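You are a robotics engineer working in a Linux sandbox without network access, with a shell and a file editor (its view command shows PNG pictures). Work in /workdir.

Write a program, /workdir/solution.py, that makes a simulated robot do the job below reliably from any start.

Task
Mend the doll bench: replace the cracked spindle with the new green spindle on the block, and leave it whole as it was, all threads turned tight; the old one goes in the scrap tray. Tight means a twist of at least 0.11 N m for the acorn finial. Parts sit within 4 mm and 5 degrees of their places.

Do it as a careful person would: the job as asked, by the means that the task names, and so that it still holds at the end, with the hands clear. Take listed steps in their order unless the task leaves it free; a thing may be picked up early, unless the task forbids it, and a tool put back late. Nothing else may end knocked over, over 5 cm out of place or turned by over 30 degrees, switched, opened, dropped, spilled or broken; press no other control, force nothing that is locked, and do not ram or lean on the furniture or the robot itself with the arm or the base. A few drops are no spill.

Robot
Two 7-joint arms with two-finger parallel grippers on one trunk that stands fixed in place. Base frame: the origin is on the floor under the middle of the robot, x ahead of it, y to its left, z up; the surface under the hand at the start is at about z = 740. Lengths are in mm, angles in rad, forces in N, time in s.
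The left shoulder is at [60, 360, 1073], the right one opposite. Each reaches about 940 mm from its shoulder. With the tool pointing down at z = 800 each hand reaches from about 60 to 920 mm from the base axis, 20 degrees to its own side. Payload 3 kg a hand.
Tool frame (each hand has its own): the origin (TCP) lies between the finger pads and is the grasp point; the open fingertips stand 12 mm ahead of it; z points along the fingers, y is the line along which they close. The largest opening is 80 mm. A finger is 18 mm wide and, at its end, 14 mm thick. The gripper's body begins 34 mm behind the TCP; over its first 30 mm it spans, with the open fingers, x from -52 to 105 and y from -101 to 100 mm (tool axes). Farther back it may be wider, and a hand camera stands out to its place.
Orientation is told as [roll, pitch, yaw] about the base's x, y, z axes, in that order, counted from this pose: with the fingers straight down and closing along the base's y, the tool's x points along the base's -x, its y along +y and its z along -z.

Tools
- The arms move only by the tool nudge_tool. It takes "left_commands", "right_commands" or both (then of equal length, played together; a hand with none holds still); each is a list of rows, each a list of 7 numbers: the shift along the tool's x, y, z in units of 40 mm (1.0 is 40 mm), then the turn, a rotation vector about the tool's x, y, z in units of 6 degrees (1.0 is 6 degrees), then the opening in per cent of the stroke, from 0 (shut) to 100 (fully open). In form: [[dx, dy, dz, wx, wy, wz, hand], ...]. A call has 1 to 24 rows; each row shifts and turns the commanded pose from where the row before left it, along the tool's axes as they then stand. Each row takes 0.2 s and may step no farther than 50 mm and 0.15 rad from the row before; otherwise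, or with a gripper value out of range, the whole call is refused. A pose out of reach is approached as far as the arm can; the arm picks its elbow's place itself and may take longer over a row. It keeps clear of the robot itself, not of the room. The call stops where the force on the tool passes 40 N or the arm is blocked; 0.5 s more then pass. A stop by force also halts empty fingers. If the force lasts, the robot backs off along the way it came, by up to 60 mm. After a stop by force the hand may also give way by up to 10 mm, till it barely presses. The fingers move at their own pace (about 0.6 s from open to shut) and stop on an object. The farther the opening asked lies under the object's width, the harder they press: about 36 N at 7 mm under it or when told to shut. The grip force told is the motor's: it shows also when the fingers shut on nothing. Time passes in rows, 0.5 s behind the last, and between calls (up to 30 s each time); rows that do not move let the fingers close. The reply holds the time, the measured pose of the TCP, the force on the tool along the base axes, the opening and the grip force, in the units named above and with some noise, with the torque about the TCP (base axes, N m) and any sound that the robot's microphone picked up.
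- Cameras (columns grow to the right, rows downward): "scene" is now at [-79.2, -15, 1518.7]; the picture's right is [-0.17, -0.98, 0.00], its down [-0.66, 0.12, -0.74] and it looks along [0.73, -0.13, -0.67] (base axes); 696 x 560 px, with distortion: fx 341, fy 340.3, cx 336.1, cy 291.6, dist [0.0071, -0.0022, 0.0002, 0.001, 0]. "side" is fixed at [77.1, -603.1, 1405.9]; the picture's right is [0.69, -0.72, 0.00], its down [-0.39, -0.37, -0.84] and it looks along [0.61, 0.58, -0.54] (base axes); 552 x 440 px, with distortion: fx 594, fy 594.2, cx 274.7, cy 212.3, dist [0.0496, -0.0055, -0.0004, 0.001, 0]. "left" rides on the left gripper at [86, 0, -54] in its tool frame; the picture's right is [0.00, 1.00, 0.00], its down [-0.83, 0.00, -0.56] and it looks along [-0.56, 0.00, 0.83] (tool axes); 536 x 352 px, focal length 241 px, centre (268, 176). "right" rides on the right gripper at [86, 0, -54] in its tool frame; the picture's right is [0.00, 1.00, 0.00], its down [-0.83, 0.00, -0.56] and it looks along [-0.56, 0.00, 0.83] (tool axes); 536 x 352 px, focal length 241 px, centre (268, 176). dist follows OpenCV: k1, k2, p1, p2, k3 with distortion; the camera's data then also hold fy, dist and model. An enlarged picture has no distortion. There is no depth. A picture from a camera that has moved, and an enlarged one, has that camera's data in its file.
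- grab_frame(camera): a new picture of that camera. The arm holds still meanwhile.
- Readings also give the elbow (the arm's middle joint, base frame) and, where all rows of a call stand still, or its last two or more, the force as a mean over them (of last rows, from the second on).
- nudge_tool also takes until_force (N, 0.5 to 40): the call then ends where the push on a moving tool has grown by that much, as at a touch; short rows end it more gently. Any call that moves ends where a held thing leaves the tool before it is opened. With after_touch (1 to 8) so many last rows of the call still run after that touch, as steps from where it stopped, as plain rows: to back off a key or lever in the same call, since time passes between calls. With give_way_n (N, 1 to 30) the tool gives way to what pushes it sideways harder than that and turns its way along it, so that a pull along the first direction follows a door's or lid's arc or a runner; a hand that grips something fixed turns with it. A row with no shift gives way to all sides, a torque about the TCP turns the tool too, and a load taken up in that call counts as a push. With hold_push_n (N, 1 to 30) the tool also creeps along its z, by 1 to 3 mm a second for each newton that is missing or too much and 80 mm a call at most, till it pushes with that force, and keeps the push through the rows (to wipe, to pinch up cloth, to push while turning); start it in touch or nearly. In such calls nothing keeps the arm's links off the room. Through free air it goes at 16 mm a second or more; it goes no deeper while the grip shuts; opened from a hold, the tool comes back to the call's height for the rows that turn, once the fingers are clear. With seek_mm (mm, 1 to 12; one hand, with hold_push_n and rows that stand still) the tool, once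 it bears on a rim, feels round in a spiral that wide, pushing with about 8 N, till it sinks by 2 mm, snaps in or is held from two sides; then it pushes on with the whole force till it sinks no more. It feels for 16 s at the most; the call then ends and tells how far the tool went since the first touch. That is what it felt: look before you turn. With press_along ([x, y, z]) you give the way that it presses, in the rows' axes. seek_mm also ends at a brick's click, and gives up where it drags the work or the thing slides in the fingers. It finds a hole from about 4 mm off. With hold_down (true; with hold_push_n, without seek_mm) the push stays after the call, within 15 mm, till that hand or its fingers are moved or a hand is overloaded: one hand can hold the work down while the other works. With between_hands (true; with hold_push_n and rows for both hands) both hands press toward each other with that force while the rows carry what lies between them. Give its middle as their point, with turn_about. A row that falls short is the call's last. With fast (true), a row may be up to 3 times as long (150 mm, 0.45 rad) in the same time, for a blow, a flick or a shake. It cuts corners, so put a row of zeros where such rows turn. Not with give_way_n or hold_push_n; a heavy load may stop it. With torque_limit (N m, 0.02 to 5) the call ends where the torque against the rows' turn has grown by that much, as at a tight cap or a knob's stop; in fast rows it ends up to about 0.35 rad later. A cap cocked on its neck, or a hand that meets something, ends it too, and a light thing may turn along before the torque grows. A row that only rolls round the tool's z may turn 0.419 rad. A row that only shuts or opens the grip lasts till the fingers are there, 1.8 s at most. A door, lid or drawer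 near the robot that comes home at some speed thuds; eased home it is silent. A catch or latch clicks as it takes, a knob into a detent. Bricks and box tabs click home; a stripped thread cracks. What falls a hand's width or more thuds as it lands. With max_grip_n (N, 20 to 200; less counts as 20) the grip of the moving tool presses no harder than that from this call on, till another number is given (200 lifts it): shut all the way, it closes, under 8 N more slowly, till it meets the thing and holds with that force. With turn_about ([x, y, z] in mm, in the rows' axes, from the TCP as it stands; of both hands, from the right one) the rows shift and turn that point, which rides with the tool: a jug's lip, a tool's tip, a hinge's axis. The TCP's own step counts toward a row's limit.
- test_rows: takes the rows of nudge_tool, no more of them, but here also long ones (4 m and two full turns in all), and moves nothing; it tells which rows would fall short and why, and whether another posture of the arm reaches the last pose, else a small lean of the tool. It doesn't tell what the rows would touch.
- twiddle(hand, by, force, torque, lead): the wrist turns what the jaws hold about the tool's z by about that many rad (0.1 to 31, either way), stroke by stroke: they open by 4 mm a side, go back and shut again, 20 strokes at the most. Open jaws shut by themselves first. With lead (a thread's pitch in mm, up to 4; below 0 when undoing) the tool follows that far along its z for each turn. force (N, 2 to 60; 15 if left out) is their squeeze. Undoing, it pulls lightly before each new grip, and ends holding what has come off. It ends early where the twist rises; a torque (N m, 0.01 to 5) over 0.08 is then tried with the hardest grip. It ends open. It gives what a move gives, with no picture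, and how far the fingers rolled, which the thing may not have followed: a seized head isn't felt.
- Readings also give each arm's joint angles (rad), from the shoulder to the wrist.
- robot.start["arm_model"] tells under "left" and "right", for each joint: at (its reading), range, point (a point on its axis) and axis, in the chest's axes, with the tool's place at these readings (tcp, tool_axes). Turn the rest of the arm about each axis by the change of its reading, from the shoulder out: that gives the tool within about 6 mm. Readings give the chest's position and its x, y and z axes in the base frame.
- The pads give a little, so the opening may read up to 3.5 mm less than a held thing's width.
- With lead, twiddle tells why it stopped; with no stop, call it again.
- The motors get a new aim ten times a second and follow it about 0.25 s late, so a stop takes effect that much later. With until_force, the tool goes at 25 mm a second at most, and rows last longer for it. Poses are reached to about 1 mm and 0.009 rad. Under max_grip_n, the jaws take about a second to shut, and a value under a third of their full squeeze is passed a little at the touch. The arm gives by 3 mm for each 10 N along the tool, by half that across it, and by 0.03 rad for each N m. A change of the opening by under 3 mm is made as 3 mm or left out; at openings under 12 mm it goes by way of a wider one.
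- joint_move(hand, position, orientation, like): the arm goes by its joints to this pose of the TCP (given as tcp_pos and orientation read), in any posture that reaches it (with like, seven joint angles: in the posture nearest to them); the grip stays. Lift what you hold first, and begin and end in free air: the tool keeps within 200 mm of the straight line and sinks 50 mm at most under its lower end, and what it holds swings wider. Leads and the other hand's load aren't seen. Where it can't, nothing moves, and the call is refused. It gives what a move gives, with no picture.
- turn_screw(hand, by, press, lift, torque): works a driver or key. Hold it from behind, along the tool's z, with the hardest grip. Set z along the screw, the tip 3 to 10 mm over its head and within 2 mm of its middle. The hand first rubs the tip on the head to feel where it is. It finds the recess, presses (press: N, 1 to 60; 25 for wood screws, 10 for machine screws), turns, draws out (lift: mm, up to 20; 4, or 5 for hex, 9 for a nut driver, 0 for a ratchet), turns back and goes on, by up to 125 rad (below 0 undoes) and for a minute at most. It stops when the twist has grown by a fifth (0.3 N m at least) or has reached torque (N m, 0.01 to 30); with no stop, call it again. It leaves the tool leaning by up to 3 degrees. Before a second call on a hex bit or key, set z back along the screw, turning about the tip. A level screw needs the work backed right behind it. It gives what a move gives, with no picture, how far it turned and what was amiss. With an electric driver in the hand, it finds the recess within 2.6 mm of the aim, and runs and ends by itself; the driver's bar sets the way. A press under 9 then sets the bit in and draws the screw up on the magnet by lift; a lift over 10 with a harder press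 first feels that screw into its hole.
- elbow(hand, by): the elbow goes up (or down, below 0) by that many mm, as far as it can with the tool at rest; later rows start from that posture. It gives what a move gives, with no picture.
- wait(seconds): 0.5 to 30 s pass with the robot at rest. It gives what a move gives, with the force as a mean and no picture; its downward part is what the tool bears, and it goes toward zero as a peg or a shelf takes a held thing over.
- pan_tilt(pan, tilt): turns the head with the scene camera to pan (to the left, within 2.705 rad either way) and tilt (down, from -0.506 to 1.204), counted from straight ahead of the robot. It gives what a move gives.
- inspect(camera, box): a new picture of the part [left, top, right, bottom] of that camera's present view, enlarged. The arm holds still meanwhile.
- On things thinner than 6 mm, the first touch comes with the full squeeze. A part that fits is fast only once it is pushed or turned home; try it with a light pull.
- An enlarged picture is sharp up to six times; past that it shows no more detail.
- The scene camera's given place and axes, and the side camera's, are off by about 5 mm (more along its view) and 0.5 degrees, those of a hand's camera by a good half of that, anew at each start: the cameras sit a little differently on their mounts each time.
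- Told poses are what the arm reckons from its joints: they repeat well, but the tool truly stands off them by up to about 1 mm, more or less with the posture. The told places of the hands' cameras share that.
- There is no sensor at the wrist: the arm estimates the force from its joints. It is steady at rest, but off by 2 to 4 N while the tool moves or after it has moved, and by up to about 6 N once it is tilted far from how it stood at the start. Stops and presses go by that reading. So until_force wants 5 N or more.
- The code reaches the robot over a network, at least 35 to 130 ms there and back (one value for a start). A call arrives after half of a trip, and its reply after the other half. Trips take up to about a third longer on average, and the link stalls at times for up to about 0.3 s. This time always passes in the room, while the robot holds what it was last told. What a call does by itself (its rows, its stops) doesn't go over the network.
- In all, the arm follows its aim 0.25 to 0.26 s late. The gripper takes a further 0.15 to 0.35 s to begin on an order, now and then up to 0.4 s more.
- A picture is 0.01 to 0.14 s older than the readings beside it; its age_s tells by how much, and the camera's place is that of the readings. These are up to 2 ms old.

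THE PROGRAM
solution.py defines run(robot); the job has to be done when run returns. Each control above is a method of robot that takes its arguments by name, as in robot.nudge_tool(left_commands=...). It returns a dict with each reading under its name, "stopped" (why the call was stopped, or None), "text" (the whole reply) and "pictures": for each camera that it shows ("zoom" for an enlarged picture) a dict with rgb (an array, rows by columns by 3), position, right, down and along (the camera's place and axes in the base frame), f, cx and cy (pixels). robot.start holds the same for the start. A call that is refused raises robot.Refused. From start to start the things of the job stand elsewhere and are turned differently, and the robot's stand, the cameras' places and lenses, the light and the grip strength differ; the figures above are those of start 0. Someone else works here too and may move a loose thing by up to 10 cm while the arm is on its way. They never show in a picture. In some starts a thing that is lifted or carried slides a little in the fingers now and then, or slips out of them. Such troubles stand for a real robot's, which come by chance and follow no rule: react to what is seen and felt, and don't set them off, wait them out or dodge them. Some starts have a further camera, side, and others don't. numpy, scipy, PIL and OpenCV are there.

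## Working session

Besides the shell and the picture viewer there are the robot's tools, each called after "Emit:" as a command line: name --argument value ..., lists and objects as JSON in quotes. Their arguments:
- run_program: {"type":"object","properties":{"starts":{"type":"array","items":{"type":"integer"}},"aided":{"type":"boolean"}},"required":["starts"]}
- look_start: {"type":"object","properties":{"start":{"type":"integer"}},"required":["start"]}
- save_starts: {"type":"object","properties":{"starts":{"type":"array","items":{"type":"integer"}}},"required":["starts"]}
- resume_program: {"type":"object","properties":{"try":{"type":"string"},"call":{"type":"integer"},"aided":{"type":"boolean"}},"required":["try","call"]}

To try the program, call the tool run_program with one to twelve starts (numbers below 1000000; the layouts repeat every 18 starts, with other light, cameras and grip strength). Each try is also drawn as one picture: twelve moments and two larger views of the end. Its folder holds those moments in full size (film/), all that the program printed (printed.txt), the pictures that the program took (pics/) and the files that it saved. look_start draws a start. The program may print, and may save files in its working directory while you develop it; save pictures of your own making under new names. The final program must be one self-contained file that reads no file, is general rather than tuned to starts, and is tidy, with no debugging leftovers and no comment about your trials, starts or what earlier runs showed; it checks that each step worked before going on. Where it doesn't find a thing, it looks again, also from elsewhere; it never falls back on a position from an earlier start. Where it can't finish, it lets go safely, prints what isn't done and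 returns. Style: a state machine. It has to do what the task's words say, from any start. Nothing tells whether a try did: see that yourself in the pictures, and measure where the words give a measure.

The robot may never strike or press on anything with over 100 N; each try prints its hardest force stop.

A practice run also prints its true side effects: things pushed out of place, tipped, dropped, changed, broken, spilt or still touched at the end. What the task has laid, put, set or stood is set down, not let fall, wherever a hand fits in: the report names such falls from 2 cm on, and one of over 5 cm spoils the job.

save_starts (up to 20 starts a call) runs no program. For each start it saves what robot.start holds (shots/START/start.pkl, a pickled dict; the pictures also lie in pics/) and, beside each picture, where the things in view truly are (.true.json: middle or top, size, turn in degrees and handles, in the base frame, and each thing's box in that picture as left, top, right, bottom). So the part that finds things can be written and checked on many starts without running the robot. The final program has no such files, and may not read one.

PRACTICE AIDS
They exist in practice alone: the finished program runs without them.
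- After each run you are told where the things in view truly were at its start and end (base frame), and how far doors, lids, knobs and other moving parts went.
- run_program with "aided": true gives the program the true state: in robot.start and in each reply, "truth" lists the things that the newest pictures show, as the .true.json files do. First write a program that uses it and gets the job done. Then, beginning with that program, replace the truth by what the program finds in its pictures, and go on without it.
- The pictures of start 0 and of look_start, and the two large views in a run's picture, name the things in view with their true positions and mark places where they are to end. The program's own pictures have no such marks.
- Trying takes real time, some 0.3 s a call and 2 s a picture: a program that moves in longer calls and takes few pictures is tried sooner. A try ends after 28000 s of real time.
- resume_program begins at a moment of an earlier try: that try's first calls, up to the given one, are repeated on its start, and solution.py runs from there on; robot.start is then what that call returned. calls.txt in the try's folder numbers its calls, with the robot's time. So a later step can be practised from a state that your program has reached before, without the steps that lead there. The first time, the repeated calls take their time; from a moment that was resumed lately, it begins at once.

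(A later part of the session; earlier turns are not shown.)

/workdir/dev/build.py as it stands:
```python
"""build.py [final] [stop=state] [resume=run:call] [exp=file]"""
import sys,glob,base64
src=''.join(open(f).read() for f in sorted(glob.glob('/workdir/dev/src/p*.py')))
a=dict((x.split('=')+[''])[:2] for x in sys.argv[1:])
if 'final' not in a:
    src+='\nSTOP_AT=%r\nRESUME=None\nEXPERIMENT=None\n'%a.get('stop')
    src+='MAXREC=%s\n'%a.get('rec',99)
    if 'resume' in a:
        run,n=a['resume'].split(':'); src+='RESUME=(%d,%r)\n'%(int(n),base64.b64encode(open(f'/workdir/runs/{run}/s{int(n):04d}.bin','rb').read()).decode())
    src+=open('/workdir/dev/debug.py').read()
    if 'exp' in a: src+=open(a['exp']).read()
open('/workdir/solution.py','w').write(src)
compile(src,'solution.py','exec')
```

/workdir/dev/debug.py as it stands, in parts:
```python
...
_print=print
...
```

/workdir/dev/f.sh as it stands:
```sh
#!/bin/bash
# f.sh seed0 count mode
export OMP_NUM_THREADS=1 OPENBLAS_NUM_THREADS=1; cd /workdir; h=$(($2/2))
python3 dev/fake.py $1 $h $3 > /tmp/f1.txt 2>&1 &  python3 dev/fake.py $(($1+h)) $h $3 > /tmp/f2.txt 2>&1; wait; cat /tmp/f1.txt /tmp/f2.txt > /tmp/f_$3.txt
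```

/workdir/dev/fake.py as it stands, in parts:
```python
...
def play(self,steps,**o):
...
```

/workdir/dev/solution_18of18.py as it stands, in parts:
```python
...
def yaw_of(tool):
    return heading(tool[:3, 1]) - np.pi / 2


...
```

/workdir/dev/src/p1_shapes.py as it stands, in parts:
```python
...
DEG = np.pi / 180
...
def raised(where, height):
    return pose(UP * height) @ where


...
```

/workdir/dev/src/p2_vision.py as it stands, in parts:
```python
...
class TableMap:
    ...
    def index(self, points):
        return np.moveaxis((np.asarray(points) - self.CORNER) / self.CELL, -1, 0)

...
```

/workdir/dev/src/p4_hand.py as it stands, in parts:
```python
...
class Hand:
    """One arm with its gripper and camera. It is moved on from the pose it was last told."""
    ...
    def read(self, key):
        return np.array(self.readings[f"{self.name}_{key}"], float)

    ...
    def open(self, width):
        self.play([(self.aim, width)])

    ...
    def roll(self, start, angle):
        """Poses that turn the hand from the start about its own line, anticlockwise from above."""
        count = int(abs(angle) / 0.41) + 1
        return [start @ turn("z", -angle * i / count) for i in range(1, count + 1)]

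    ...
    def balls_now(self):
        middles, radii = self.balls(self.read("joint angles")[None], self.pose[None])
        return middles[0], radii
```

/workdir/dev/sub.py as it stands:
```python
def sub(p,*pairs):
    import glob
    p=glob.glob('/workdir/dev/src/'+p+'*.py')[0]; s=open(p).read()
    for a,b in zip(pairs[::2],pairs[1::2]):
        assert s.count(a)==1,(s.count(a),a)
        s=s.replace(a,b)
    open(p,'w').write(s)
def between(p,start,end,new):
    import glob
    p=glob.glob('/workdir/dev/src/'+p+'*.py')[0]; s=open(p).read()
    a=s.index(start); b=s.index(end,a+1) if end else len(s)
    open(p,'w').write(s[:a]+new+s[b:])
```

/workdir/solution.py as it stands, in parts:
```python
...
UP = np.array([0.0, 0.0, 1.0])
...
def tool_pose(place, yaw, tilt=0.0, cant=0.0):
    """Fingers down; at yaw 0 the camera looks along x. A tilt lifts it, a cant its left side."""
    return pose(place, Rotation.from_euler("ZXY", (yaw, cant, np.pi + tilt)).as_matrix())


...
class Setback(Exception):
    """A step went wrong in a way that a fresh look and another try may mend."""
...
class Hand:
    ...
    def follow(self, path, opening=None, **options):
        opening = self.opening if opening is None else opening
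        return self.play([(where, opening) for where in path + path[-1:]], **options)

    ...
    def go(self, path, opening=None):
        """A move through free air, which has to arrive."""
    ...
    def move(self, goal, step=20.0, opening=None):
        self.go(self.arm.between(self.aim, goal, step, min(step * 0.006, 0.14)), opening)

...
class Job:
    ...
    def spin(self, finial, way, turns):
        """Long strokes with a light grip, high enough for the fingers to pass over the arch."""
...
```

```bash
cd /workdir && cat dev/src/p4_hand.py; sed -n 45,130p dev/src/p3_arms.py
```

```text
# --------------------------------------------------------------------------------- hands

RATED_GRIP = 36.0
PAD_MIDDLE = np.array([0.0, 0.0, 3.5])


class Setback(Exception):
    """A step went wrong in a way that a fresh look and another try may mend."""


class Cramped(Setback):
    """A hand has no room for its next step."""


class Astray(Setback):
    """A loose part doesn't stand as it was left."""

    def __init__(self, part):
        super().__init__(f"the {part.name} doesn't stand as it was left")
        self.part = part


class Hand:
    """One arm with its gripper and camera. It is moved on from the pose it was last told."""

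    def __init__(self, robot, name, readings):
        self.robot, self.name, self.readings = robot, name, readings
        chest = pose(readings["chest position"], np.array(readings["chest axes"]).T)
        self.arm = Arm(readings["arm_model"][name], chest)
        self.side = np.sign(self.arm.shoulder[1])
        self.camera = Camera(name, readings["pictures"][name], self.pose)
        self.aim = self.pose
        self.opening = min(self.width, 80.0)
        self.hardest = RATED_GRIP
        self.shut_width = 0.0   # at which the jaws last came to a stop
        self.load = None        # the part held,
        self.grip = None        # and its pose in the tool frame

    def read(self, key):
        return np.array(self.readings[f"{self.name}_{key}"], float)

    @property
    def pose(self):
        axes = Rotation.from_euler("xyz", self.read("orientation")).as_matrix()
        return pose(self.read("tcp_pos"), axes * (-1, 1, -1))

    @property
    def width(self):
        return float(self.read("gripper_width"))

    def has_lost_load(self):
        return self.load is not None and self.width < min(self.load.width, self.shut_width) - 4

    def call(self, control, /, **arguments):
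        reply = getattr(self.robot, control)(**arguments)
        self.readings.update(reply)
        return reply

    def play(self, steps, **options):
        """One row for each (pose, opening); returns why the rows were stopped, if they were."""
        for first in range(0, len(steps), 24):
            rows = []
            for goal, self.opening in steps[first:first + 24]:
                step = np.linalg.inv(self.aim) @ goal
                turning = Rotation.from_matrix(step[:3, :3]).as_rotvec(degrees=True)
                row = [*step[:3, 3] / 40, *turning / 6, self.opening / 0.8]
                rows.append(np.round(row, 7).tolist())
                self.aim = goal
            reply = self.call("nudge_tool", **{f"{self.name}_commands": rows}, **options)
            stop = reply["stopped"] or ("out of reach" if "out of reach" in reply["text"] else None)
            if stop or "hold_push_n" in options:
                self.aim = self.pose
            if stop:
                return stop
        return None

    def follow(self, path, opening=None, **options):
        opening = self.opening if opening is None else opening
        return self.play([(where, opening) for where in path + path[-1:]], **options)

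    def reach(self, goal, step=20.0, **options):
        """A straight move that may end at a touch."""
        return self.follow(self.arm.between(self.aim, goal, step, step * 0.006), **options)

    def go(self, path, opening=None):
        """A move through free air, which has to arrive."""
        stop = self.follow(path, opening)
        shift, angle = gap(self.pose, path[-1])
        if not stop and (shift > 1.3 or angle > 0.013):
            self.aim = self.pose
            stop = self.reach(path[-1], 10)
        if stop:
            raise Setback(f"the {self.name} hand was stopped: {stop}")

    def move(self, goal, step=20.0, opening=None):
        self.go(self.arm.between(self.aim, goal, step, min(step * 0.006, 0.14)), opening)

    def lift_elbow(self):
        """Brings the elbow back up if it has drifted aside, as all clearances count on that."""
        joints = np.vstack([self.read("joint angles"), self.arm.solve(self.aim[None])[0]])
        now, wanted = self.arm.chain(joints)[0][:, 3]
        if np.linalg.norm(wanted - now) > 45:
            self.call("elbow", hand=self.name, by=float(abs(wanted[2] - now[2]) + 12))

    def open(self, width):
        self.play([(self.aim, width)])

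    def shut(self, force=None):
        """Grips with about this force, or else as hard as it can."""
        limit = force * RATED_GRIP / self.hardest if force else 200
        self.play([(self.aim, 0.0)] * 2, max_grip_n=limit)
        self.shut_width = self.width
        if not force:
            self.hardest = max(float(self.read("finger_force")), 20.0)

    def roll(self, start, angle):
        """Poses that turn the hand from the start about its own line, anticlockwise from above."""
        count = int(abs(angle) / 0.41) + 1
        return [start @ turn("z", -angle * i / count) for i in range(1, count + 1)]

    def push(self, force, line=None, **options):
        """Presses straight down with this force, on the plumb line through a pose if given."""
        where = self.aim if line is None else at_height(line, self.aim[2, 3])
        along = [float(x) for x in -where[2, :3]]
        steps = [(where, self.opening)] * 3
        return self.play(steps, hold_push_n=force, press_along=along, **options)

    def sink(self, goal, force):
        """Goes down in short steps till it is at the goal or meets this force."""
        free = self.read("wrist_force")[2]
        for where in self.arm.between(self.aim, goal, 4, 0.1):
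            stop = self.follow([where])
            if stop:
                raise Setback(f"the {self.name} hand was stopped: {stop}")
            if self.read("wrist_force")[2] - free > force:
                return

    def resting_force(self):
        """The upward force on the tool, at rest."""
        self.call("wait", seconds=0.5)
        return float(self.read("wrist_force")[2])

    def balls(self, joints, tools, opening=None):
        extra = finger_balls(self.width if opening is None else opening)
        return self.arm.balls(joints, tools, extra)

    def balls_now(self):
        middles, radii = self.balls(self.read("joint angles")[None], self.pose[None])
        return middles[0], radii
        self.sign = np.sign(self.axes[0, 2])

    def stretch(self, points):
        """How far out these points lie from under the shoulder."""
        return np.linalg.norm((points - self.shoulder)[..., :2], axis=-1)

    def middle_yaw(self, place):
        """The yaw of a hand over this place whose last joint is in the middle of its range."""
        return heading(place - self.shoulder) - self.sign * self.limits[6].mean()

    def unwound_yaw(self, tool):
        middle = self.middle_yaw(tool[:3, 3])
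        return middle + wrapped(yaw_of(tool) - middle)

    def upright(self, tool):
        """The pose with its fingers straight down, turned back from the last joint's limit."""
        middle = self.middle_yaw(tool[:3, 3])
        return tool_pose(tool[:3, 3], np.clip(self.unwound_yaw(tool), middle - 2.5, middle + 2.5))

    def chain(self, joints):
        """For each row of joint angles: the joints' points and axes, and the tool's pose."""
        moved = np.tile(np.eye(4), (len(joints), 1, 1))
        points, axes = np.zeros((2, len(joints), 7, 3))
        for i, (point, axis) in enumerate(zip(self.points, self.axes)):
            points[:, i] = moved[:, :3, :3] @ point + moved[:, :3, 3]
            axes[:, i] = moved[:, :3, :3] @ axis
            step = np.tile(np.eye(4), (len(joints), 1, 1))
            turning = np.outer(joints[:, i] - self.at[i], axis)
            step[:, :3, :3] = Rotation.from_rotvec(turning).as_matrix()
            step[:, :3, 3] = point - step[:, :3, :3] @ point
            moved = moved @ step
        return points, axes, moved @ self.tool

    def solve(self, goals):
        """Elbow-up joint angles for the goals, and how far they are from limits and stretching."""
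        joints = np.tile([0, 0.3, 0, 1.8, 0, 0.8, 0], (len(goals), 1))
        joints[:, 0] = [self.sign * heading(goal[:3, 3] - self.shoulder) for goal in goals]
        joints[:, 6] = [joints[i, 0] - self.sign * yaw_of(goal) for i, goal in enumerate(goals)]
        for _ in range(14):
            points, axes, tools = self.chain(joints)
            turning = Rotation.from_matrix(goals[:, :3, :3] @ tools[:, :3, :3].transpose(0, 2, 1))
            error = np.hstack([(goals - tools)[:, :3, 3] / 400, turning.as_rotvec()])
            rates = np.concatenate([np.cross(axes, tools[:, None, :3, 3] - points) / 400, axes], 2)
            rates[:, 2] = 0
            step = np.linalg.solve(rates @ rates.transpose(0, 2, 1) + 1e-3 * np.eye(7),
                                   rates @ error[..., None])[..., 0]
            joints += step * np.minimum(1, 0.5 / (abs(step).max(1, keepdims=True) + 1e-9))
        middle = self.limits[6].mean()
        joints[:, 6] = middle + wrapped(joints[:, 6] - middle)
        slack = np.minimum(joints - self.limits[:, 0], self.limits[:, 1] - joints)
        elbow_bend = joints[:, 3] - 0.6
        wrist_bend = joints[:, 5] - np.where(abs(joints[:, 4]) > 0.3, 0.15, -0.17)
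        slack = np.column_stack([slack, elbow_bend, wrist_bend]).min(1)
        return joints, np.where(np.linalg.norm(error, axis=1) < 0.005, slack, -1.0)

    def balls(self, joints, tools, extra):
        """Middles and radii of the forearm's and hand's balls, and of extra ones on the tool."""
        points, axes, _ = self.chain(joints)
        elbow, wrist, across = points[:, 3], points[:, 5], axes[:, 5]
        forearm = [(0, 0, 58), (0, 82, 63), (0, -82, 63), (0.25, 74, 53), (0.25, -74, 53),
                   (0.5, 0, 80), (0.75, 0, 75), (1, 0, 90)]
        middles = [wrist + share * (elbow - wrist) + aside * across for share, aside, _ in forearm]
        hand = np.vstack([HAND_BALLS, extra])
        on_tool = hand[:, :3] @ tools[:, :3, :3].transpose(0, 2, 1) + tools[:, None, :3, 3]
        return (np.concatenate([np.stack(middles, 1), on_tool], 1),
                np.concatenate([[radius for *_, radius in forearm], hand[:, 3]]))

    def between(self, start, goal, step, angle_step):
        """Poses after the start up to the goal, turning the way the last joint allows.

        A hand that tilts far turns while it is upright, so its wrist is never stretched.
        """
        first, last = (np.array([self.unwound_yaw(end), tilt_of(end)]) for end in (start, goal))
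        via = first
        if abs(last[1] - first[1]) > 28 * DEG:
            steep, tilted = sorted((start, goal), key=lambda end: abs(tilt_of(end)))
            via = (self.unwound_yaw(self.upright(tilted)), tilt_of(steep))
        turned = np.cumsum([0, *np.linalg.norm(np.diff([first, via, last], axis=0), axis=1) + 1e-9])
        cants = cant_of(start), cant_of(goal)
        count = int(max(np.linalg.norm((goal - start)[:3, 3]) / step,
                        (turned[2] + np.ptp(cants)) / angle_step)) + 1
        return [tool_pose(start[:3, 3] + share * (goal - start)[:3, 3],
                          *(np.interp(share * turned[2], turned, angles)
                            for angles in zip(first, via, last)), np.interp(share, (0, 1), cants))
                for share in np.arange(1, count) / count] + [goal]
```

```bash
cd /workdir && for r in 081_start1117 076_start1109; do echo $r; awk '{d=$2-p; p=$2; if(NR>300) printf "%d:%s%.1f ", $1, ($4=="nudge_tool"?"":substr($4,1,4)"/"), d}' runs/$r/calls.txt; echo; cat runs/$r/printed.txt | cut -c1-250; done
```

```text
081_start1117
301:grab/0.0 302:1.4 303:1.0 304:grab/0.0 305:insp/0.1 306:1.3 307:0.9 308:1.0 309:0.9 310:1.2 311:1.7 312:grab/0.1 313:insp/0.1 314:1.4 315:grab/0.1 316:1.6 317:1.6 318:1.5 319:1.2 320:1.6 321:0.9 322:grab/0.1 323:5.4 324:2.2 325:2.5 326:4.0 327:3.6 328:4.1 329:3.9 330:4.2 331:3.8 332:3.9 333:3.8 334:4.1 335:3.6 336:4.1 337:3.6 338:4.1 339:3.8 340:4.0 341:3.7 342:4.0 343:3.9 344:1.5 345:1.6 346:grab/0.1 347:5.4 348:2.7 349:1.0 350:1.3 351:2.8 352:1.0 353:2.7 354:1.4 355:1.2 356:1.2 357:1.5 358:1.8 359:grab/0.1 360:1.0 361:2.2 362:2.7 363:4.2 364:3.6 365:4.1 366:3.8 367:4.1 368:3.1 369:1.1 370:2.0 371:1.4 372:1.3 373:1.6 374:1.6 375:1.5 376:1.6 377:1.5 378:1.6 379:2.8 380:grab/0.0 381:grab/0.1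 382:grab/0.0 383:1.9 384:1.5 385:1.6 386:1.6 387:1.5 388:grab/0.1 389:1.6 390:1.6 391:1.5 392:1.1 393:2.0 394:grab/0.1 395:1.0 396:2.2 397:2.7 398:4.0 399:3.5 400:4.2 401:3.7 402:4.0 403:3.7 404:4.2 405:3.7 406:4.0 407:3.9 408:4.5 409:3.5 410:4.0 411:3.9 412:4.6 413:3.6 414:4.2 415:3.9 416:1.3 417:5.4 418:1.4 419:grab/0.1 420:1.0 421:2.7 422:1.0 423:1.4 424:2.7 425:0.9 426:2.8 427:1.4 428:1.2 429:1.2 430:1.5 431:grab/0.1 432:1.4 433:1.1 434:1.4 435:1.5 436:1.4 437:insp/0.1 438:2.1 439:1.6 440:0.9 441:1.6 442:1.6 443:0.9 444:1.4 445:grab/0.1 446:2.0 447:1.8 448:1.3 449:5.4 450:1.0 451:1.3 452:1.2 453:1.5 454:grab/0.1 455:3.4 456:elbo/0.9 
Trying to tighten the finials: the stroke was stopped: stopped in row 10 (left hand): the force on the tool passed its limit at 40 N (the readings are from after the stop); the commanded pose is now the measured one.
The bench is mended.
076_start1109
301:1.0 302:elbo/0.9 303:3.7 304:grab/0.1 305:1.2 306:1.0 307:1.6 308:3.2 309:1.2 310:2.0 311:grab/0.0 312:grab/0.1 313:5.9 314:0.8 315:grab/0.1 316:2.1 317:1.3 318:2.0 319:elbo/1.0 320:1.6 321:1.6 322:1.5 323:1.0 324:1.6 325:1.0 326:1.0 327:2.5 328:grab/0.1 329:1.4 330:3.2 331:1.7 332:grab/0.1 333:insp/0.1 334:2.1 335:1.7 336:1.0 337:1.0 338:1.0 339:1.2 340:1.2 341:1.2 342:1.2 343:1.2 344:2.1 345:1.8 346:1.2 347:grab/0.1 348:insp/0.2 349:3.4 350:grab/0.1 351:2.2 352:1.4 353:1.9 354:4.1 355:grab/0.1 356:1.4 357:1.2 358:grab/0.1 359:insp/0.2 360:1.2 361:3.0 362:insp/0.1 363:1.1 364:1.0 365:1.0 366:1.0 367:0.9 368:1.0 369:1.0 370:1.7 371:1.7 372:grab/0.1 373:insp/0.2 374:2.9 375:grab/0.1 376:2.1 377:1.4 378:2.0 379:1.0 380:2.6 381:grab/0.1 382:1.3 383:1.1 384:1.1 385:grab/0.0 386:insp/0.2 387:1.2 388:3.0 389:insp/0.1 390:1.1 391:1.0 392:1.0 393:1.0 394:1.4 395:1.8 396:grab/0.0 397:insp/0.2 398:3.9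 399:1.0 400:grab/0.1 401:2.0 402:1.5 403:2.0 404:4.1 405:grab/0.1 406:1.2 407:1.0 408:grab/0.1 409:insp/0.1 410:1.3 411:1.0 412:1.0 413:1.0 414:1.0 415:1.2 416:1.8 417:grab/0.1 418:insp/0.1 419:3.4 420:grab/0.1 421:2.1 422:1.4 423:2.0 424:1.0 425:4.8 426:grab/0.1 427:1.5 428:1.0 429:1.0 430:grab/0.1 431:insp/0.1 432:1.3 433:1.0 434:1.0 435:1.0 436:1.2 437:1.8 438:grab/0.0 439:insp/0.2 440:2.0 441:elbo/1.1 442:grab/0.1 443:1.8 444:1.0 445:1.6 446:1.6 447:1.2 448:1.6 449:grab/0.1 450:5.5 451:2.2 452:2.6 453:1.0 454:4.2 455:3.8 456:4.2 457:4.3 458:5.0 459:3.8 460:4.0 461:4.0 462:4.2 463:3.7 464:4.2 465:3.6 466:4.2 467:3.8 468:4.2 469:3.8 470:4.0 471:3.7 472:1.4 473:elbo/1.4 474:1.5 475:grab/0.1 476:5.5 477:1.1 478:2.8 479:1.0 480:1.4 481:2.8 482:0.9 483:2.8 484:1.7 485:2.1 486:1.0 487:1.6 488:1.9 489:grab/0.0 490:1.1 491:2.2 492:2.7 493:4.2 494:4.5 495:4.0 496:3.8 497:4.2 498:4.0 499:4.2 500:3.9 501:4.2 502:3.6 503:4.0 504:3.6 505:4.2 506:3.6 507:4.1 508:3.8 509:5.1 510:3.6 511:1.4 512:5.5 513:1.1 514:grab/0.1 515:1.2 516:2.8 517:1.0 518:1.2 519:2.8 520:1.2 521:2.8 522:1.4 523:1.0 524:1.3 525:1.5 526:grab/0.1 527:1.5 528:1.1 529:1.4 530:1.0 531:1.6 532:1.4 533:insp/0.1 534:2.1 535:1.8 536:1.7 537:1.8 538:1.0 539:elbo/1.0 540:1.0 541:elbo/0.9 542:1.6 543:1.0 544:grab/0.1 545:2.0 546:1.8 547:1.4 548:5.4 549:3.0 550:1.4 551:1.2 552:1.6 553:grab/0.1 554:elbo/1.0 555:4.6 556:1.0 557:elbo/1.1 
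Trying to take off the finials, the crest board and the rail: the stroke was stopped: stopped in row 7 (left hand): the force on the tool passed its limit at 40 N (the readings are from after the stop); the commanded pose is now the measured one.
Trying to take off the finials, the crest board and the rail: the finial doesn't come off.
Trying to take off the finials, the crest board and the rail: the finial doesn't come off.
The bench is mended.
```

```bash
cd /workdir && cat > dev/x12.py <<'E'

def run(robot):
    import pickle as pk
    rd=dict(robot.start)
    rd['pictures']={k:robot.grab_frame(camera=k)['pictures'][k] for k in ('left','right','scene')}
    _print([k for k in rd if not k.startswith(('left','right'))])
    l,r=[Hand(robot,n,rd) for n in ('left','right')]
    def tell(tag):
        a,ra=l.balls_now(); b,rb=r.balls_now(); d=np.linalg.norm(a[:,None]-b[None],axis=2)-ra[:,None]-rb[None]; i,j=np.unravel_index(d.argmin(),d.shape)
        _print(tag,'L',l.read('tcp_pos'),l.read('wrist_force'),'R',r.read('wrist_force'),round(yaw_of(r.pose)/DEG),'gap',round(d.min()),i,j,'elb',r.read('elbow').round(),l.read('elbow').round())
    tell('start'); _print(r.read('tcp_pos'),r.read('joint angles'),l.read('joint angles'))
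    ends=(r.read("joint angles")[6]-r.arm.limits[6]+(-0.25,0.25))*r.arm.sign
    s=r.aim; back=r.roll(s,np.ptp(ends))
    for k,w in enumerate(back):
        stop=r.play([(w,30.4)]); tell(f'{k} {stop}')
        if 6<=k<=10: robot.grab_frame(camera='scene'); robot.grab_frame(camera='left')
        if stop: return
    for k in range(3):
        stop=r.play([(w,30.4) for w in [*back[::-1],s]]); tell(f'f {stop}')
        if stop: return
        stop=r.play([(w,30.4) for w in [s,*back]]); tell(f'b {stop}')
        if stop: return
E
python3 dev/build.py exp=dev/x12.py
```

```text
(no output)
```

Emit:
resume_program --try "081_start1117" --call 367

```text
start 1117: the program ran to its end; ended at 714 s after 28 calls; force stops 1, the hardest at 40 N; side effects: doll seat is still touched; doll crest is still touched; picture: runs/082_start1117/film.png
truly, at the start (base frame, mm): doll bench seat middle [570.0, -192.0, 841.0], turned -81.0 degrees; green spindle middle [593.0, -137.0, 857.0], turned -81.0 degrees; green spindle middle [599.0, -170.0, 857.0], turned -81.0 degrees; green spindle middle [658.0, -365.0, 806.0], turned -80.0 degrees; green spindle middle [610.0, -238.0, 857.0], turned -81.0 degrees; spindle rail middle [602.0, -187.0, 907.0], turned -81.0 degrees; yellow crest board middle [602.0, -187.0, 933.0], turned -81.0 degrees; acorn finial middle [588.0, -100.0, 946.0], turned -81.0 degrees; acorn finial middle [616.0, -274.0, 946.0], turned -81.0 degrees; cracked spindle middle [604.0, -204.0, 857.0], turned -81.0 degrees; doll scrap top [738.0, -115.0, 744.0], turned -91.0 degrees; block middle [662.0, -393.0, 752.0], turned -80.0 degrees
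truly, at the end (base frame, mm): doll bench seat middle [549.0, -161.0, 841.0], turned 174.0 degrees; green spindle middle [596.0, -199.0, 857.0], turned 174.0 degrees; green spindle middle [562.0, -195.0, 857.0], turned 174.0 degrees; green spindle middle [528.0, -191.0, 857.0], turned -147.0 degrees; green spindle middle [495.0, -187.0, 857.0], turned 174.0 degrees; spindle rail middle [545.0, -193.0, 907.0], turned 174.0 degrees; yellow crest board middle [545.0, -193.0, 933.0], turned 174.0 degrees; acorn finial middle [633.0, -203.0, 946.0], turned -146.0 degrees; acorn finial middle [458.0, -183.0, 950.0], turned -130.0 degrees; cracked spindle middle [738.0, -117.0, 750.0], turned 176.0 degrees; doll scrap top [738.0, -120.0, 744.0], turned -91.0 degrees; scrap tray middle [738.0, -120.0, 756.0], turned -91.0 degrees; block middle [663.0, -393.0, 752.0], turned -80.0 degrees; leaflet middle [973.0, -130.0, 873.0], turned -91.0 degrees
['stopped', 'text', 'time_s', 'chest position', 'chest axes', 'head pan, tilt', 'pictures', 'arm_model']
start L [ 571.9 -162.1  828.8] [-2.1 -1.1 21.5] R [-4.7 -2.6 -1.5] -86 gap 57 0 23 elb [  82. -332. 1398.] [ 311.  219. 1227.]
[ 462.2 -206.8  954.8] [ 0.03 -0.17  0.34  2.59  0.08  0.72  1.81] [ 0.43  0.83  0.3   1.68  1.69  0.68 -2.47]
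0 None L [ 572.1 -162.   828.8] [-1.8 -1.2 21.7] R [ 0.5  1.1 -1.4] -63 gap 66 2 20 elb [  82. -334. 1398.] [ 311.  219. 1227.]
1 None L [ 572.1 -162.   828.8] [-1.8 -1.2 21.7] R [ 2.3  3.3 -0.3] -39 gap 52 2 20 elb [  83. -336. 1398.] [ 311.  219. 1227.]
2 None L [ 572.1 -161.9  828.8] [-1.8 -1.1 21.8] R [ 1.7  4.5 -1. ] -17 gap 52 0 20 elb [  84. -338. 1398.] [ 311.  219. 1227.]
3 None L [ 572.  -162.   828.9] [-1.8 -1.3 21.7] R [-0.1  2.9 -2.6] 6 gap 61 0 20 elb [  85. -340. 1398.] [ 311.  219. 1227.]
4 None L [ 572.  -161.9  828.8] [-1.8 -1.1 21.6] R [ 0.4  3.7 -1.5] 30 gap 85 0 20 elb [  85. -342. 1398.] [ 311.  219. 1227.]
5 None L [ 572.1 -162.   828.8] [-1.8 -1.1 21.4] R [-0.3  0.6 -3.3] 53 gap 97 2 22 elb [  86. -344. 1398.] [ 311.  219. 1227.]
6 None L [ 572.1 -162.   828.8] [-1.8 -1.1 21.3] R [ 0.   0.1 -1.9] 75 gap 98 2 22 elb [  87. -346. 1398.] [ 311.  219. 1227.]
7 None L [ 572.1 -162.   828.8] [-1.8 -1.1 22. ] R [ 3.1  0.2 -2.1] -262 gap 89 2 8 elb [  87. -347. 1398.] [ 311.  219. 1227.]
8 None L [ 572.1 -162.   828.8] [-1.8 -1.1 21.6] R [ 0.5  0.1 -1.5] -239 gap 63 2 8 elb [  88. -349. 1398.] [ 311.  219. 1227.]
9 None L [ 572.1 -162.   828.8] [-1.8 -1.1 21.7] R [2.6 2.3 0. ] -215 gap 51 2 8 elb [  88. -351. 1398.] [ 311.  219. 1227.]
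10 None L [ 572.  -162.   828.8] [-2.  -1.3 21.1] R [ 1.8  3.6 -1.7] -193 gap 51 0 8 elb [  89. -353. 1398.] [ 311.  219. 1227.]
11 None L [ 572.  -161.9  828.8] [-1.9 -1.4 21.6] R [-1.   5.1 -0.6] -169 gap 64 0 8 elb [  89. -355. 1398.] [ 311.  219. 1227.]
12 None L [ 572.  -161.9  828.8] [-2.  -1.2 20.7] R [-0.7  3.4 -1. ] -146 gap 56 2 23 elb [  90. -356. 1398.] [ 311.  219. 1227.]
f None L [ 572.1 -162.   828.8] [-1.8 -1.3 21.4] R [-0.1  1.2 -2.3] -86 gap 56 0 23 elb [  82. -332. 1398.] [ 311.  219. 1227.]
b stopped in row 12 (left hand): the force on the tool passed its limit at 40 N (the readings are from after the stop); the commanded pose is now the measured one L [ 572.6 -160.2  829. ] [-1.5 -0.2  1.1] R [0.1 0.9 0.7] -233 gap 60 2 8 elb [  86. -350. 1398.] [ 311.  220. 1228.]
```

View /workdir/runs/082_start1117/film.png

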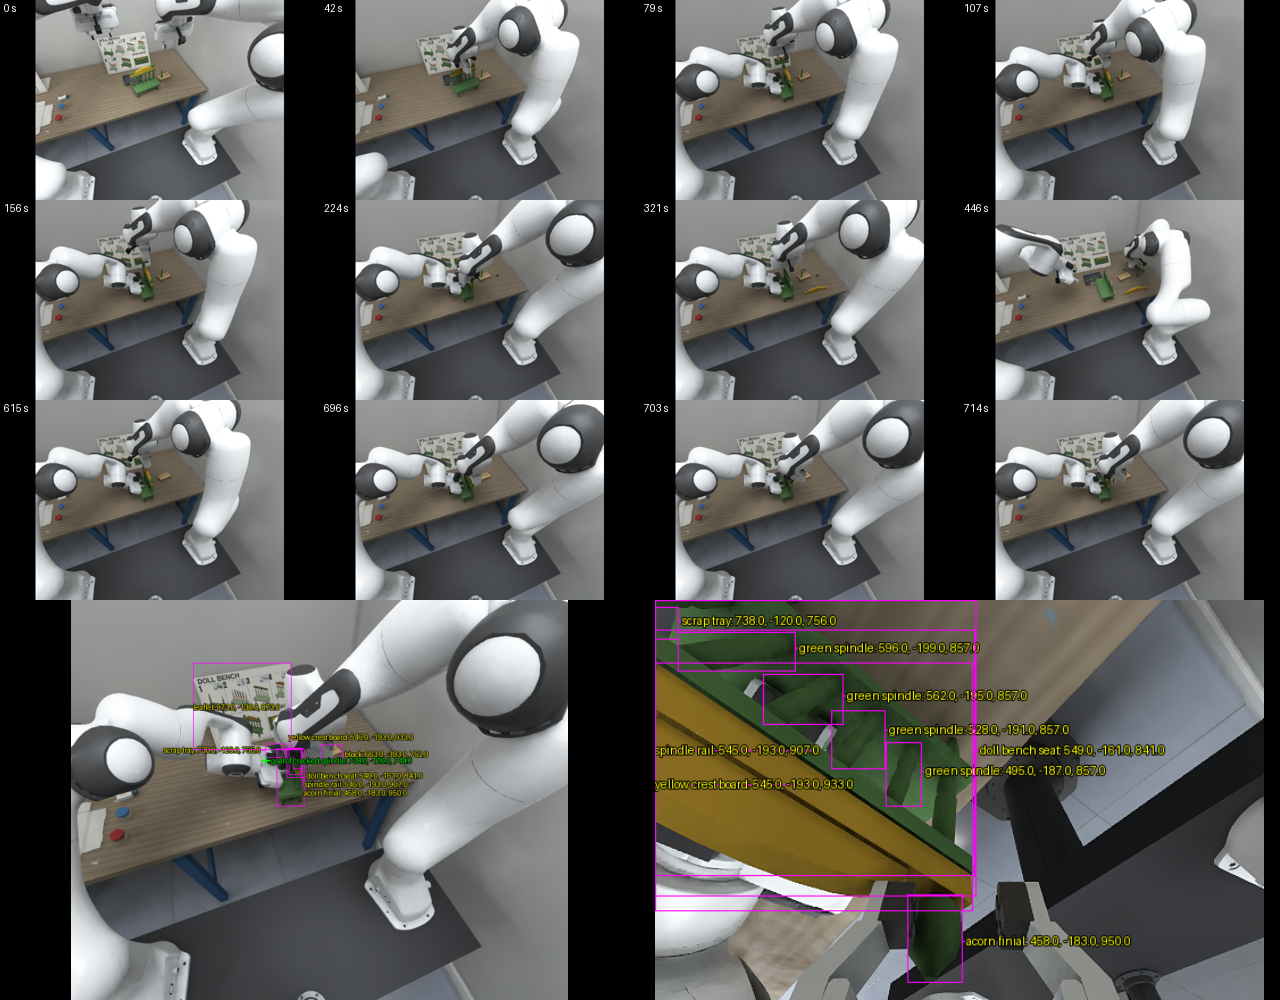

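```bash
cd /workdir; python3 dev/build.py final; cmp solution.py runs/081_start1117/solution.py && echo "solution.py = the build of run 081"; ls runs/082_start1117/pics | grep png; ls -l --time-style=full-iso runs/082_start1117 runs/081_start1117 | head -30
```

```text
solution.py = the build of run 081
417_left.png
418_right.png
419_scene.png
427_scene.png
428_left.png
430_scene.png
431_left.png
433_scene.png
434_left.png
436_scene.png
437_left.png
439_scene.png
440_left.png
runs/081_start1117:
total 1324
-rw-r--r-- 1 agent agent   10252 1970-01-01 00:00:00.000000000 +0000 calls.txt
drwxr-xr-x 2 agent agent    4096 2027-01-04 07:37:28.010095883 +0000 film
-rw-r--r-- 1 agent agent 1212362 1970-01-01 00:00:00.000000000 +0000 film.png
drwxr-xr-x 2 agent agent    4096 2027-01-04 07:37:08.466993685 +0000 pics
-rw-r--r-- 1 agent agent     238 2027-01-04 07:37:10.910095162 +0000 printed.txt
-rw-r--r-- 1 agent agent  116633 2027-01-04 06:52:22.673701427 +0000 solution.py

runs/082_start1117:
total 1344
-rw-r--r-- 1 agent agent    8857 1970-01-01 00:00:00.000000000 +0000 calls.txt
drwxr-xr-x 2 agent agent    4096 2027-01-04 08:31:12.986231907 +0000 film
-rw-r--r-- 1 agent agent 1213990 1970-01-01 00:00:00.000000000 +0000 film.png
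-rw-r--r-- 1 agent agent    2335 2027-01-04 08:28:37.119400799 +0000 log.txt
drwxr-xr-x 2 agent agent    4096 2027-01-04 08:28:01.567135380 +0000 pics
-rw-r--r-- 1 agent agent    2412 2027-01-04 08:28:37.119400799 +0000 printed.txt
-rw-r--r-- 1 agent agent  128393 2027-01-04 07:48:39.916223937 +0000 solution.py
```

```bash
cd /workdir && python3 - <<'E'
s=open('dev/x12.py').read()
s=s[:s.index("    for k,w in enumerate(back):")]+'''    for lift in (5,5,5,5,5,5,0,0,0,0,0):
        for tag,path in (('b',[s,s,*back]),('f',[*back[::-1],s])):
            stop=r.play([(raised(w,lift),30.4) for w in path]); _print(lift,tag,stop and stop[:32],l.read('tcp_pos'),l.read('wrist_force'),r.read('tcp_pos'),r.width)
            if stop: return
        robot.grab_frame(camera='right')
'''
s=s.replace("    _print([k for k in rd if not k.startswith(('left','right'))])\n","")
open('dev/x13.py','w').write(s)
E
python3 dev/build.py exp=dev/x13.py
```

```text
(no output)
```

Emit:
resume_program --try "081_start1117" --call 367

```text
start 1117: the program ran to its end; ended at 773 s after 36 calls; force stops 0; side effects: doll seat is still touched; picture: runs/083_start1117/film.png
truly, at the start (base frame, mm): doll bench seat middle [570.0, -192.0, 841.0], turned -81.0 degrees; green spindle middle [593.0, -137.0, 857.0], turned -81.0 degrees; green spindle middle [599.0, -170.0, 857.0], turned -81.0 degrees; green spindle middle [658.0, -365.0, 806.0], turned -80.0 degrees; green spindle middle [610.0, -238.0, 857.0], turned -81.0 degrees; spindle rail middle [602.0, -187.0, 907.0], turned -81.0 degrees; yellow crest board middle [602.0, -187.0, 933.0], turned -81.0 degrees; acorn finial middle [588.0, -100.0, 946.0], turned -81.0 degrees; acorn finial middle [616.0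, -274.0, 946.0], turned -81.0 degrees; cracked spindle middle [604.0, -204.0, 857.0], turned -81.0 degrees; doll scrap top [738.0, -115.0, 744.0], turned -91.0 degrees; block middle [662.0, -393.0, 752.0], turned -80.0 degrees
truly, at the end (base frame, mm): doll bench seat middle [550.0, -173.0, 841.0], turned 179.0 degrees; green spindle middle [601.0, -206.0, 857.0], turned 179.0 degrees; green spindle middle [567.0, -206.0, 857.0], turned 179.0 degrees; green spindle middle [533.0, -206.0, 857.0], turned -141.0 degrees; green spindle middle [499.0, -205.0, 857.0], turned 179.0 degrees; spindle rail middle [550.0, -205.0, 907.0], turned 179.0 degrees; yellow crest board middle [550.0, -206.0, 933.0], turned 179.0 degrees; acorn finial middle [638.0, -206.0, 946.0], turned -140.0 degrees; acorn finial middle [462.0, -205.0, 950.0], turned 168.0 degrees; cracked spindle middle [738.0, -117.0, 750.0], turned 176.0 degrees; doll scrap top [738.0, -120.0, 744.0], turned -91.0 degrees; scrap tray middle [738.0, -120.0, 756.0], turned -91.0 degrees; block middle [663.0, -393.0, 752.0], turned -80.0 degrees; leaflet middle [973.0, -130.0, 873.0], turned -91.0 degrees
start L [ 571.9 -162.1  828.8] [-2.1 -1.1 21.5] R [-4.7 -2.6 -1.5] -86 gap 57 0 23 elb [  82. -332. 1398.] [ 311.  219. 1227.]
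[ 462.2 -206.8  954.8] [ 0.03 -0.17  0.34  2.59  0.08  0.72  1.81] [ 0.43  0.83  0.3   1.68  1.69  0.68 -2.47]
5 b None [ 571.9 -161.6  828.8] [-2.5 -1.6 21.7] [ 463.3 -206.   961.1] 30.6
5 f None [ 571.8 -161.6  828.8] [-2.4 -1.5 21.3] [ 463.  -206.1  961.1] 30.6
5 b None [ 571.9 -161.6  828.7] [-2.3 -1.7 21.3] [ 463.2 -206.3  960.8] 30.6
5 f None [ 571.9 -161.6  828.8] [-2.5 -1.7 21.6] [ 463.1 -206.2  961.2] 30.6
5 b None [ 571.8 -161.6  829. ] [-2.7 -1.6 22.5] [ 463.1 -205.8  960.2] 30.6
5 f None [ 571.8 -161.7  829. ] [-2.5 -1.6 21.4] [ 463.  -206.5  960.7] 30.6
5 b None [ 571.8 -161.7  829. ] [-2.8 -1.5 21.7] [ 464.  -206.1  960.8] 30.6
5 f None [ 571.8 -161.7  828.9] [-2.8 -1.5 21.9] [ 463.3 -206.1  960.8] 30.6
5 b None [ 571.8 -161.7  829. ] [-2.9 -1.4 22.2] [ 463.5 -205.8  960.7] 30.6
5 f None [ 571.7 -161.7  829. ] [-2.4 -1.8 21.5] [ 463.  -206.4  960. ] 30.6
5 b None [ 571.8 -161.7  829. ] [-2.4 -1.7 21.7] [ 462.9 -205.9  960.8] 30.6
5 f None [ 571.7 -161.8  829. ] [-1.7 -1.9 20.4] [ 463.7 -206.2  960.3] 30.6
0 b None [ 571.8 -161.7  829. ] [-1.9 -1.7 21.2] [ 463.4 -206.1  955.9] 30.6
0 f None [ 571.8 -161.7  828.9] [-1.9 -1.8 20.8] [ 463.2 -206.2  955.4] 30.6
0 b None [ 571.8 -161.7  829. ] [-2.1 -2.1 21.3] [ 463.6 -206.2  956.1] 30.6
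0 f None [ 571.8 -161.7  828.9] [-1.9 -2.  21.7] [ 463.6 -205.9  956.2] 30.6
0 b None [ 571.8 -161.7  829. ] [-1.1 -1.2 21.4] [ 463.4 -205.8  956.1] 30.6
0 f None [ 571.7 -161.8  829. ] [-0.5 -1.5 20.6] [ 463.7 -205.8  955.5] 30.6
0 b None [ 571.8 -161.7  829. ] [-0.8 -1.4 21.2] [ 463.4 -206.3  956.1] 30.6
0 f None [ 571.8 -161.7  829. ] [-0.9 -1.4 21.5] [ 463.  -206.3  955.2] 30.6
0 b None [ 571.8 -161.7  828.9] [-0.9 -1.3 21.2] [ 463.3 -206.1  955.5] 30.6
0 f None [ 571.8 -161.7  828.9] [-1.2 -1.1 22.1] [ 463.3 -206.   956. ] 30.6
```

```bash
cd /workdir && python3 - <<'E'
exec(open('dev/sub.py').read())
between('p8','    def spin(self, finial, way, turns):','    # ---- the states','''    def spin(self, finial, way, turns):
        """Long strokes with a light grip, high enough for the fingers to pass over the arch.

        Open fingers come nearer to the arch, so they go back higher still.
        """
        hand = self.worker
        place = (self.bench.pose @ finial.seat)[:3, 3] + 30 * UP
        hand.move(tool_pose(place, yaw_of(hand.aim)), 10, 30.4)
        ends = (hand.read("joint angles")[6] - hand.arm.limits[6] + (-0.25, 0.25)) * hand.arm.sign
        hand.go(hand.roll(hand.aim, way * min(way * ends)))
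        stroke = np.ptp(ends)
        high = [hand.aim, *hand.roll(hand.aim, way * stroke)]
        low = [raised(where, -5) for where in high]
        hand.move(low[0], 5)
        for _ in range(int(np.ceil(turns * 2 * np.pi / stroke))):
            stop = hand.follow(low, 0.0, max_grip_n=20)
            if stop or abs(hand.width - finial.width) > 3.5:
                raise Setback(f"the fingers lost the finial: {stop or hand.width}")
            stop = hand.play([(where, 30.4) for where in [low[-1], *high[::-1], low[0]]])
            if stop:
                raise Setback(f"the stroke was stopped: {stop}")
        hand.move(raised(low[0], 55), 25)

''')
E
dev/f.sh 0 18 none; grep -c OK /tmp/f_none.txt; grep -v " OK " /tmp/f_none.txt | cut -c1-200 | tail -5; python3 dev/build.py final && awk 'length>100' solution.py | wc -l; cp -r dev/src dev/src_bak_0900; diff runs/081_start1117/solution.py solution.py
```

```text
18
0
2191c2191,2194
<         """Long strokes with a light grip, high enough for the fingers to pass over the arch."""
---
>         """Long strokes with a light grip, high enough for the fingers to pass over the arch.
> 
>         Open fingers come nearer to the arch, so they go back higher still.
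>         """
2193c2196
<         place = (self.bench.pose @ finial.seat)[:3, 3] + 25 * UP
---
>         place = (self.bench.pose @ finial.seat)[:3, 3] + 30 * UP
2197,2198c2200,2203
<         start, stroke = hand.aim, np.ptp(ends)
<         forth = hand.roll(start, way * stroke)
---
>         stroke = np.ptp(ends)
>         high = [hand.aim, *hand.roll(hand.aim, way * stroke)]
>         low = [raised(where, -5) for where in high]
>         hand.move(low[0], 5)
2200c2205
<             stop = hand.play([(where, 0.0) for where in [start, *forth, forth[-1]]], max_grip_n=20)
---
>             stop = hand.follow(low, 0.0, max_grip_n=20)
2203c2208
<             stop = hand.play([(where, 30.4) for where in [*forth[::-1], start]])
---
>             stop = hand.play([(where, 30.4) for where in [low[-1], *high[::-1], low[0]]])
2206c2211
<         hand.move(raised(start, 55), 25)
---
>         hand.move(raised(low[0], 55), 25)
```

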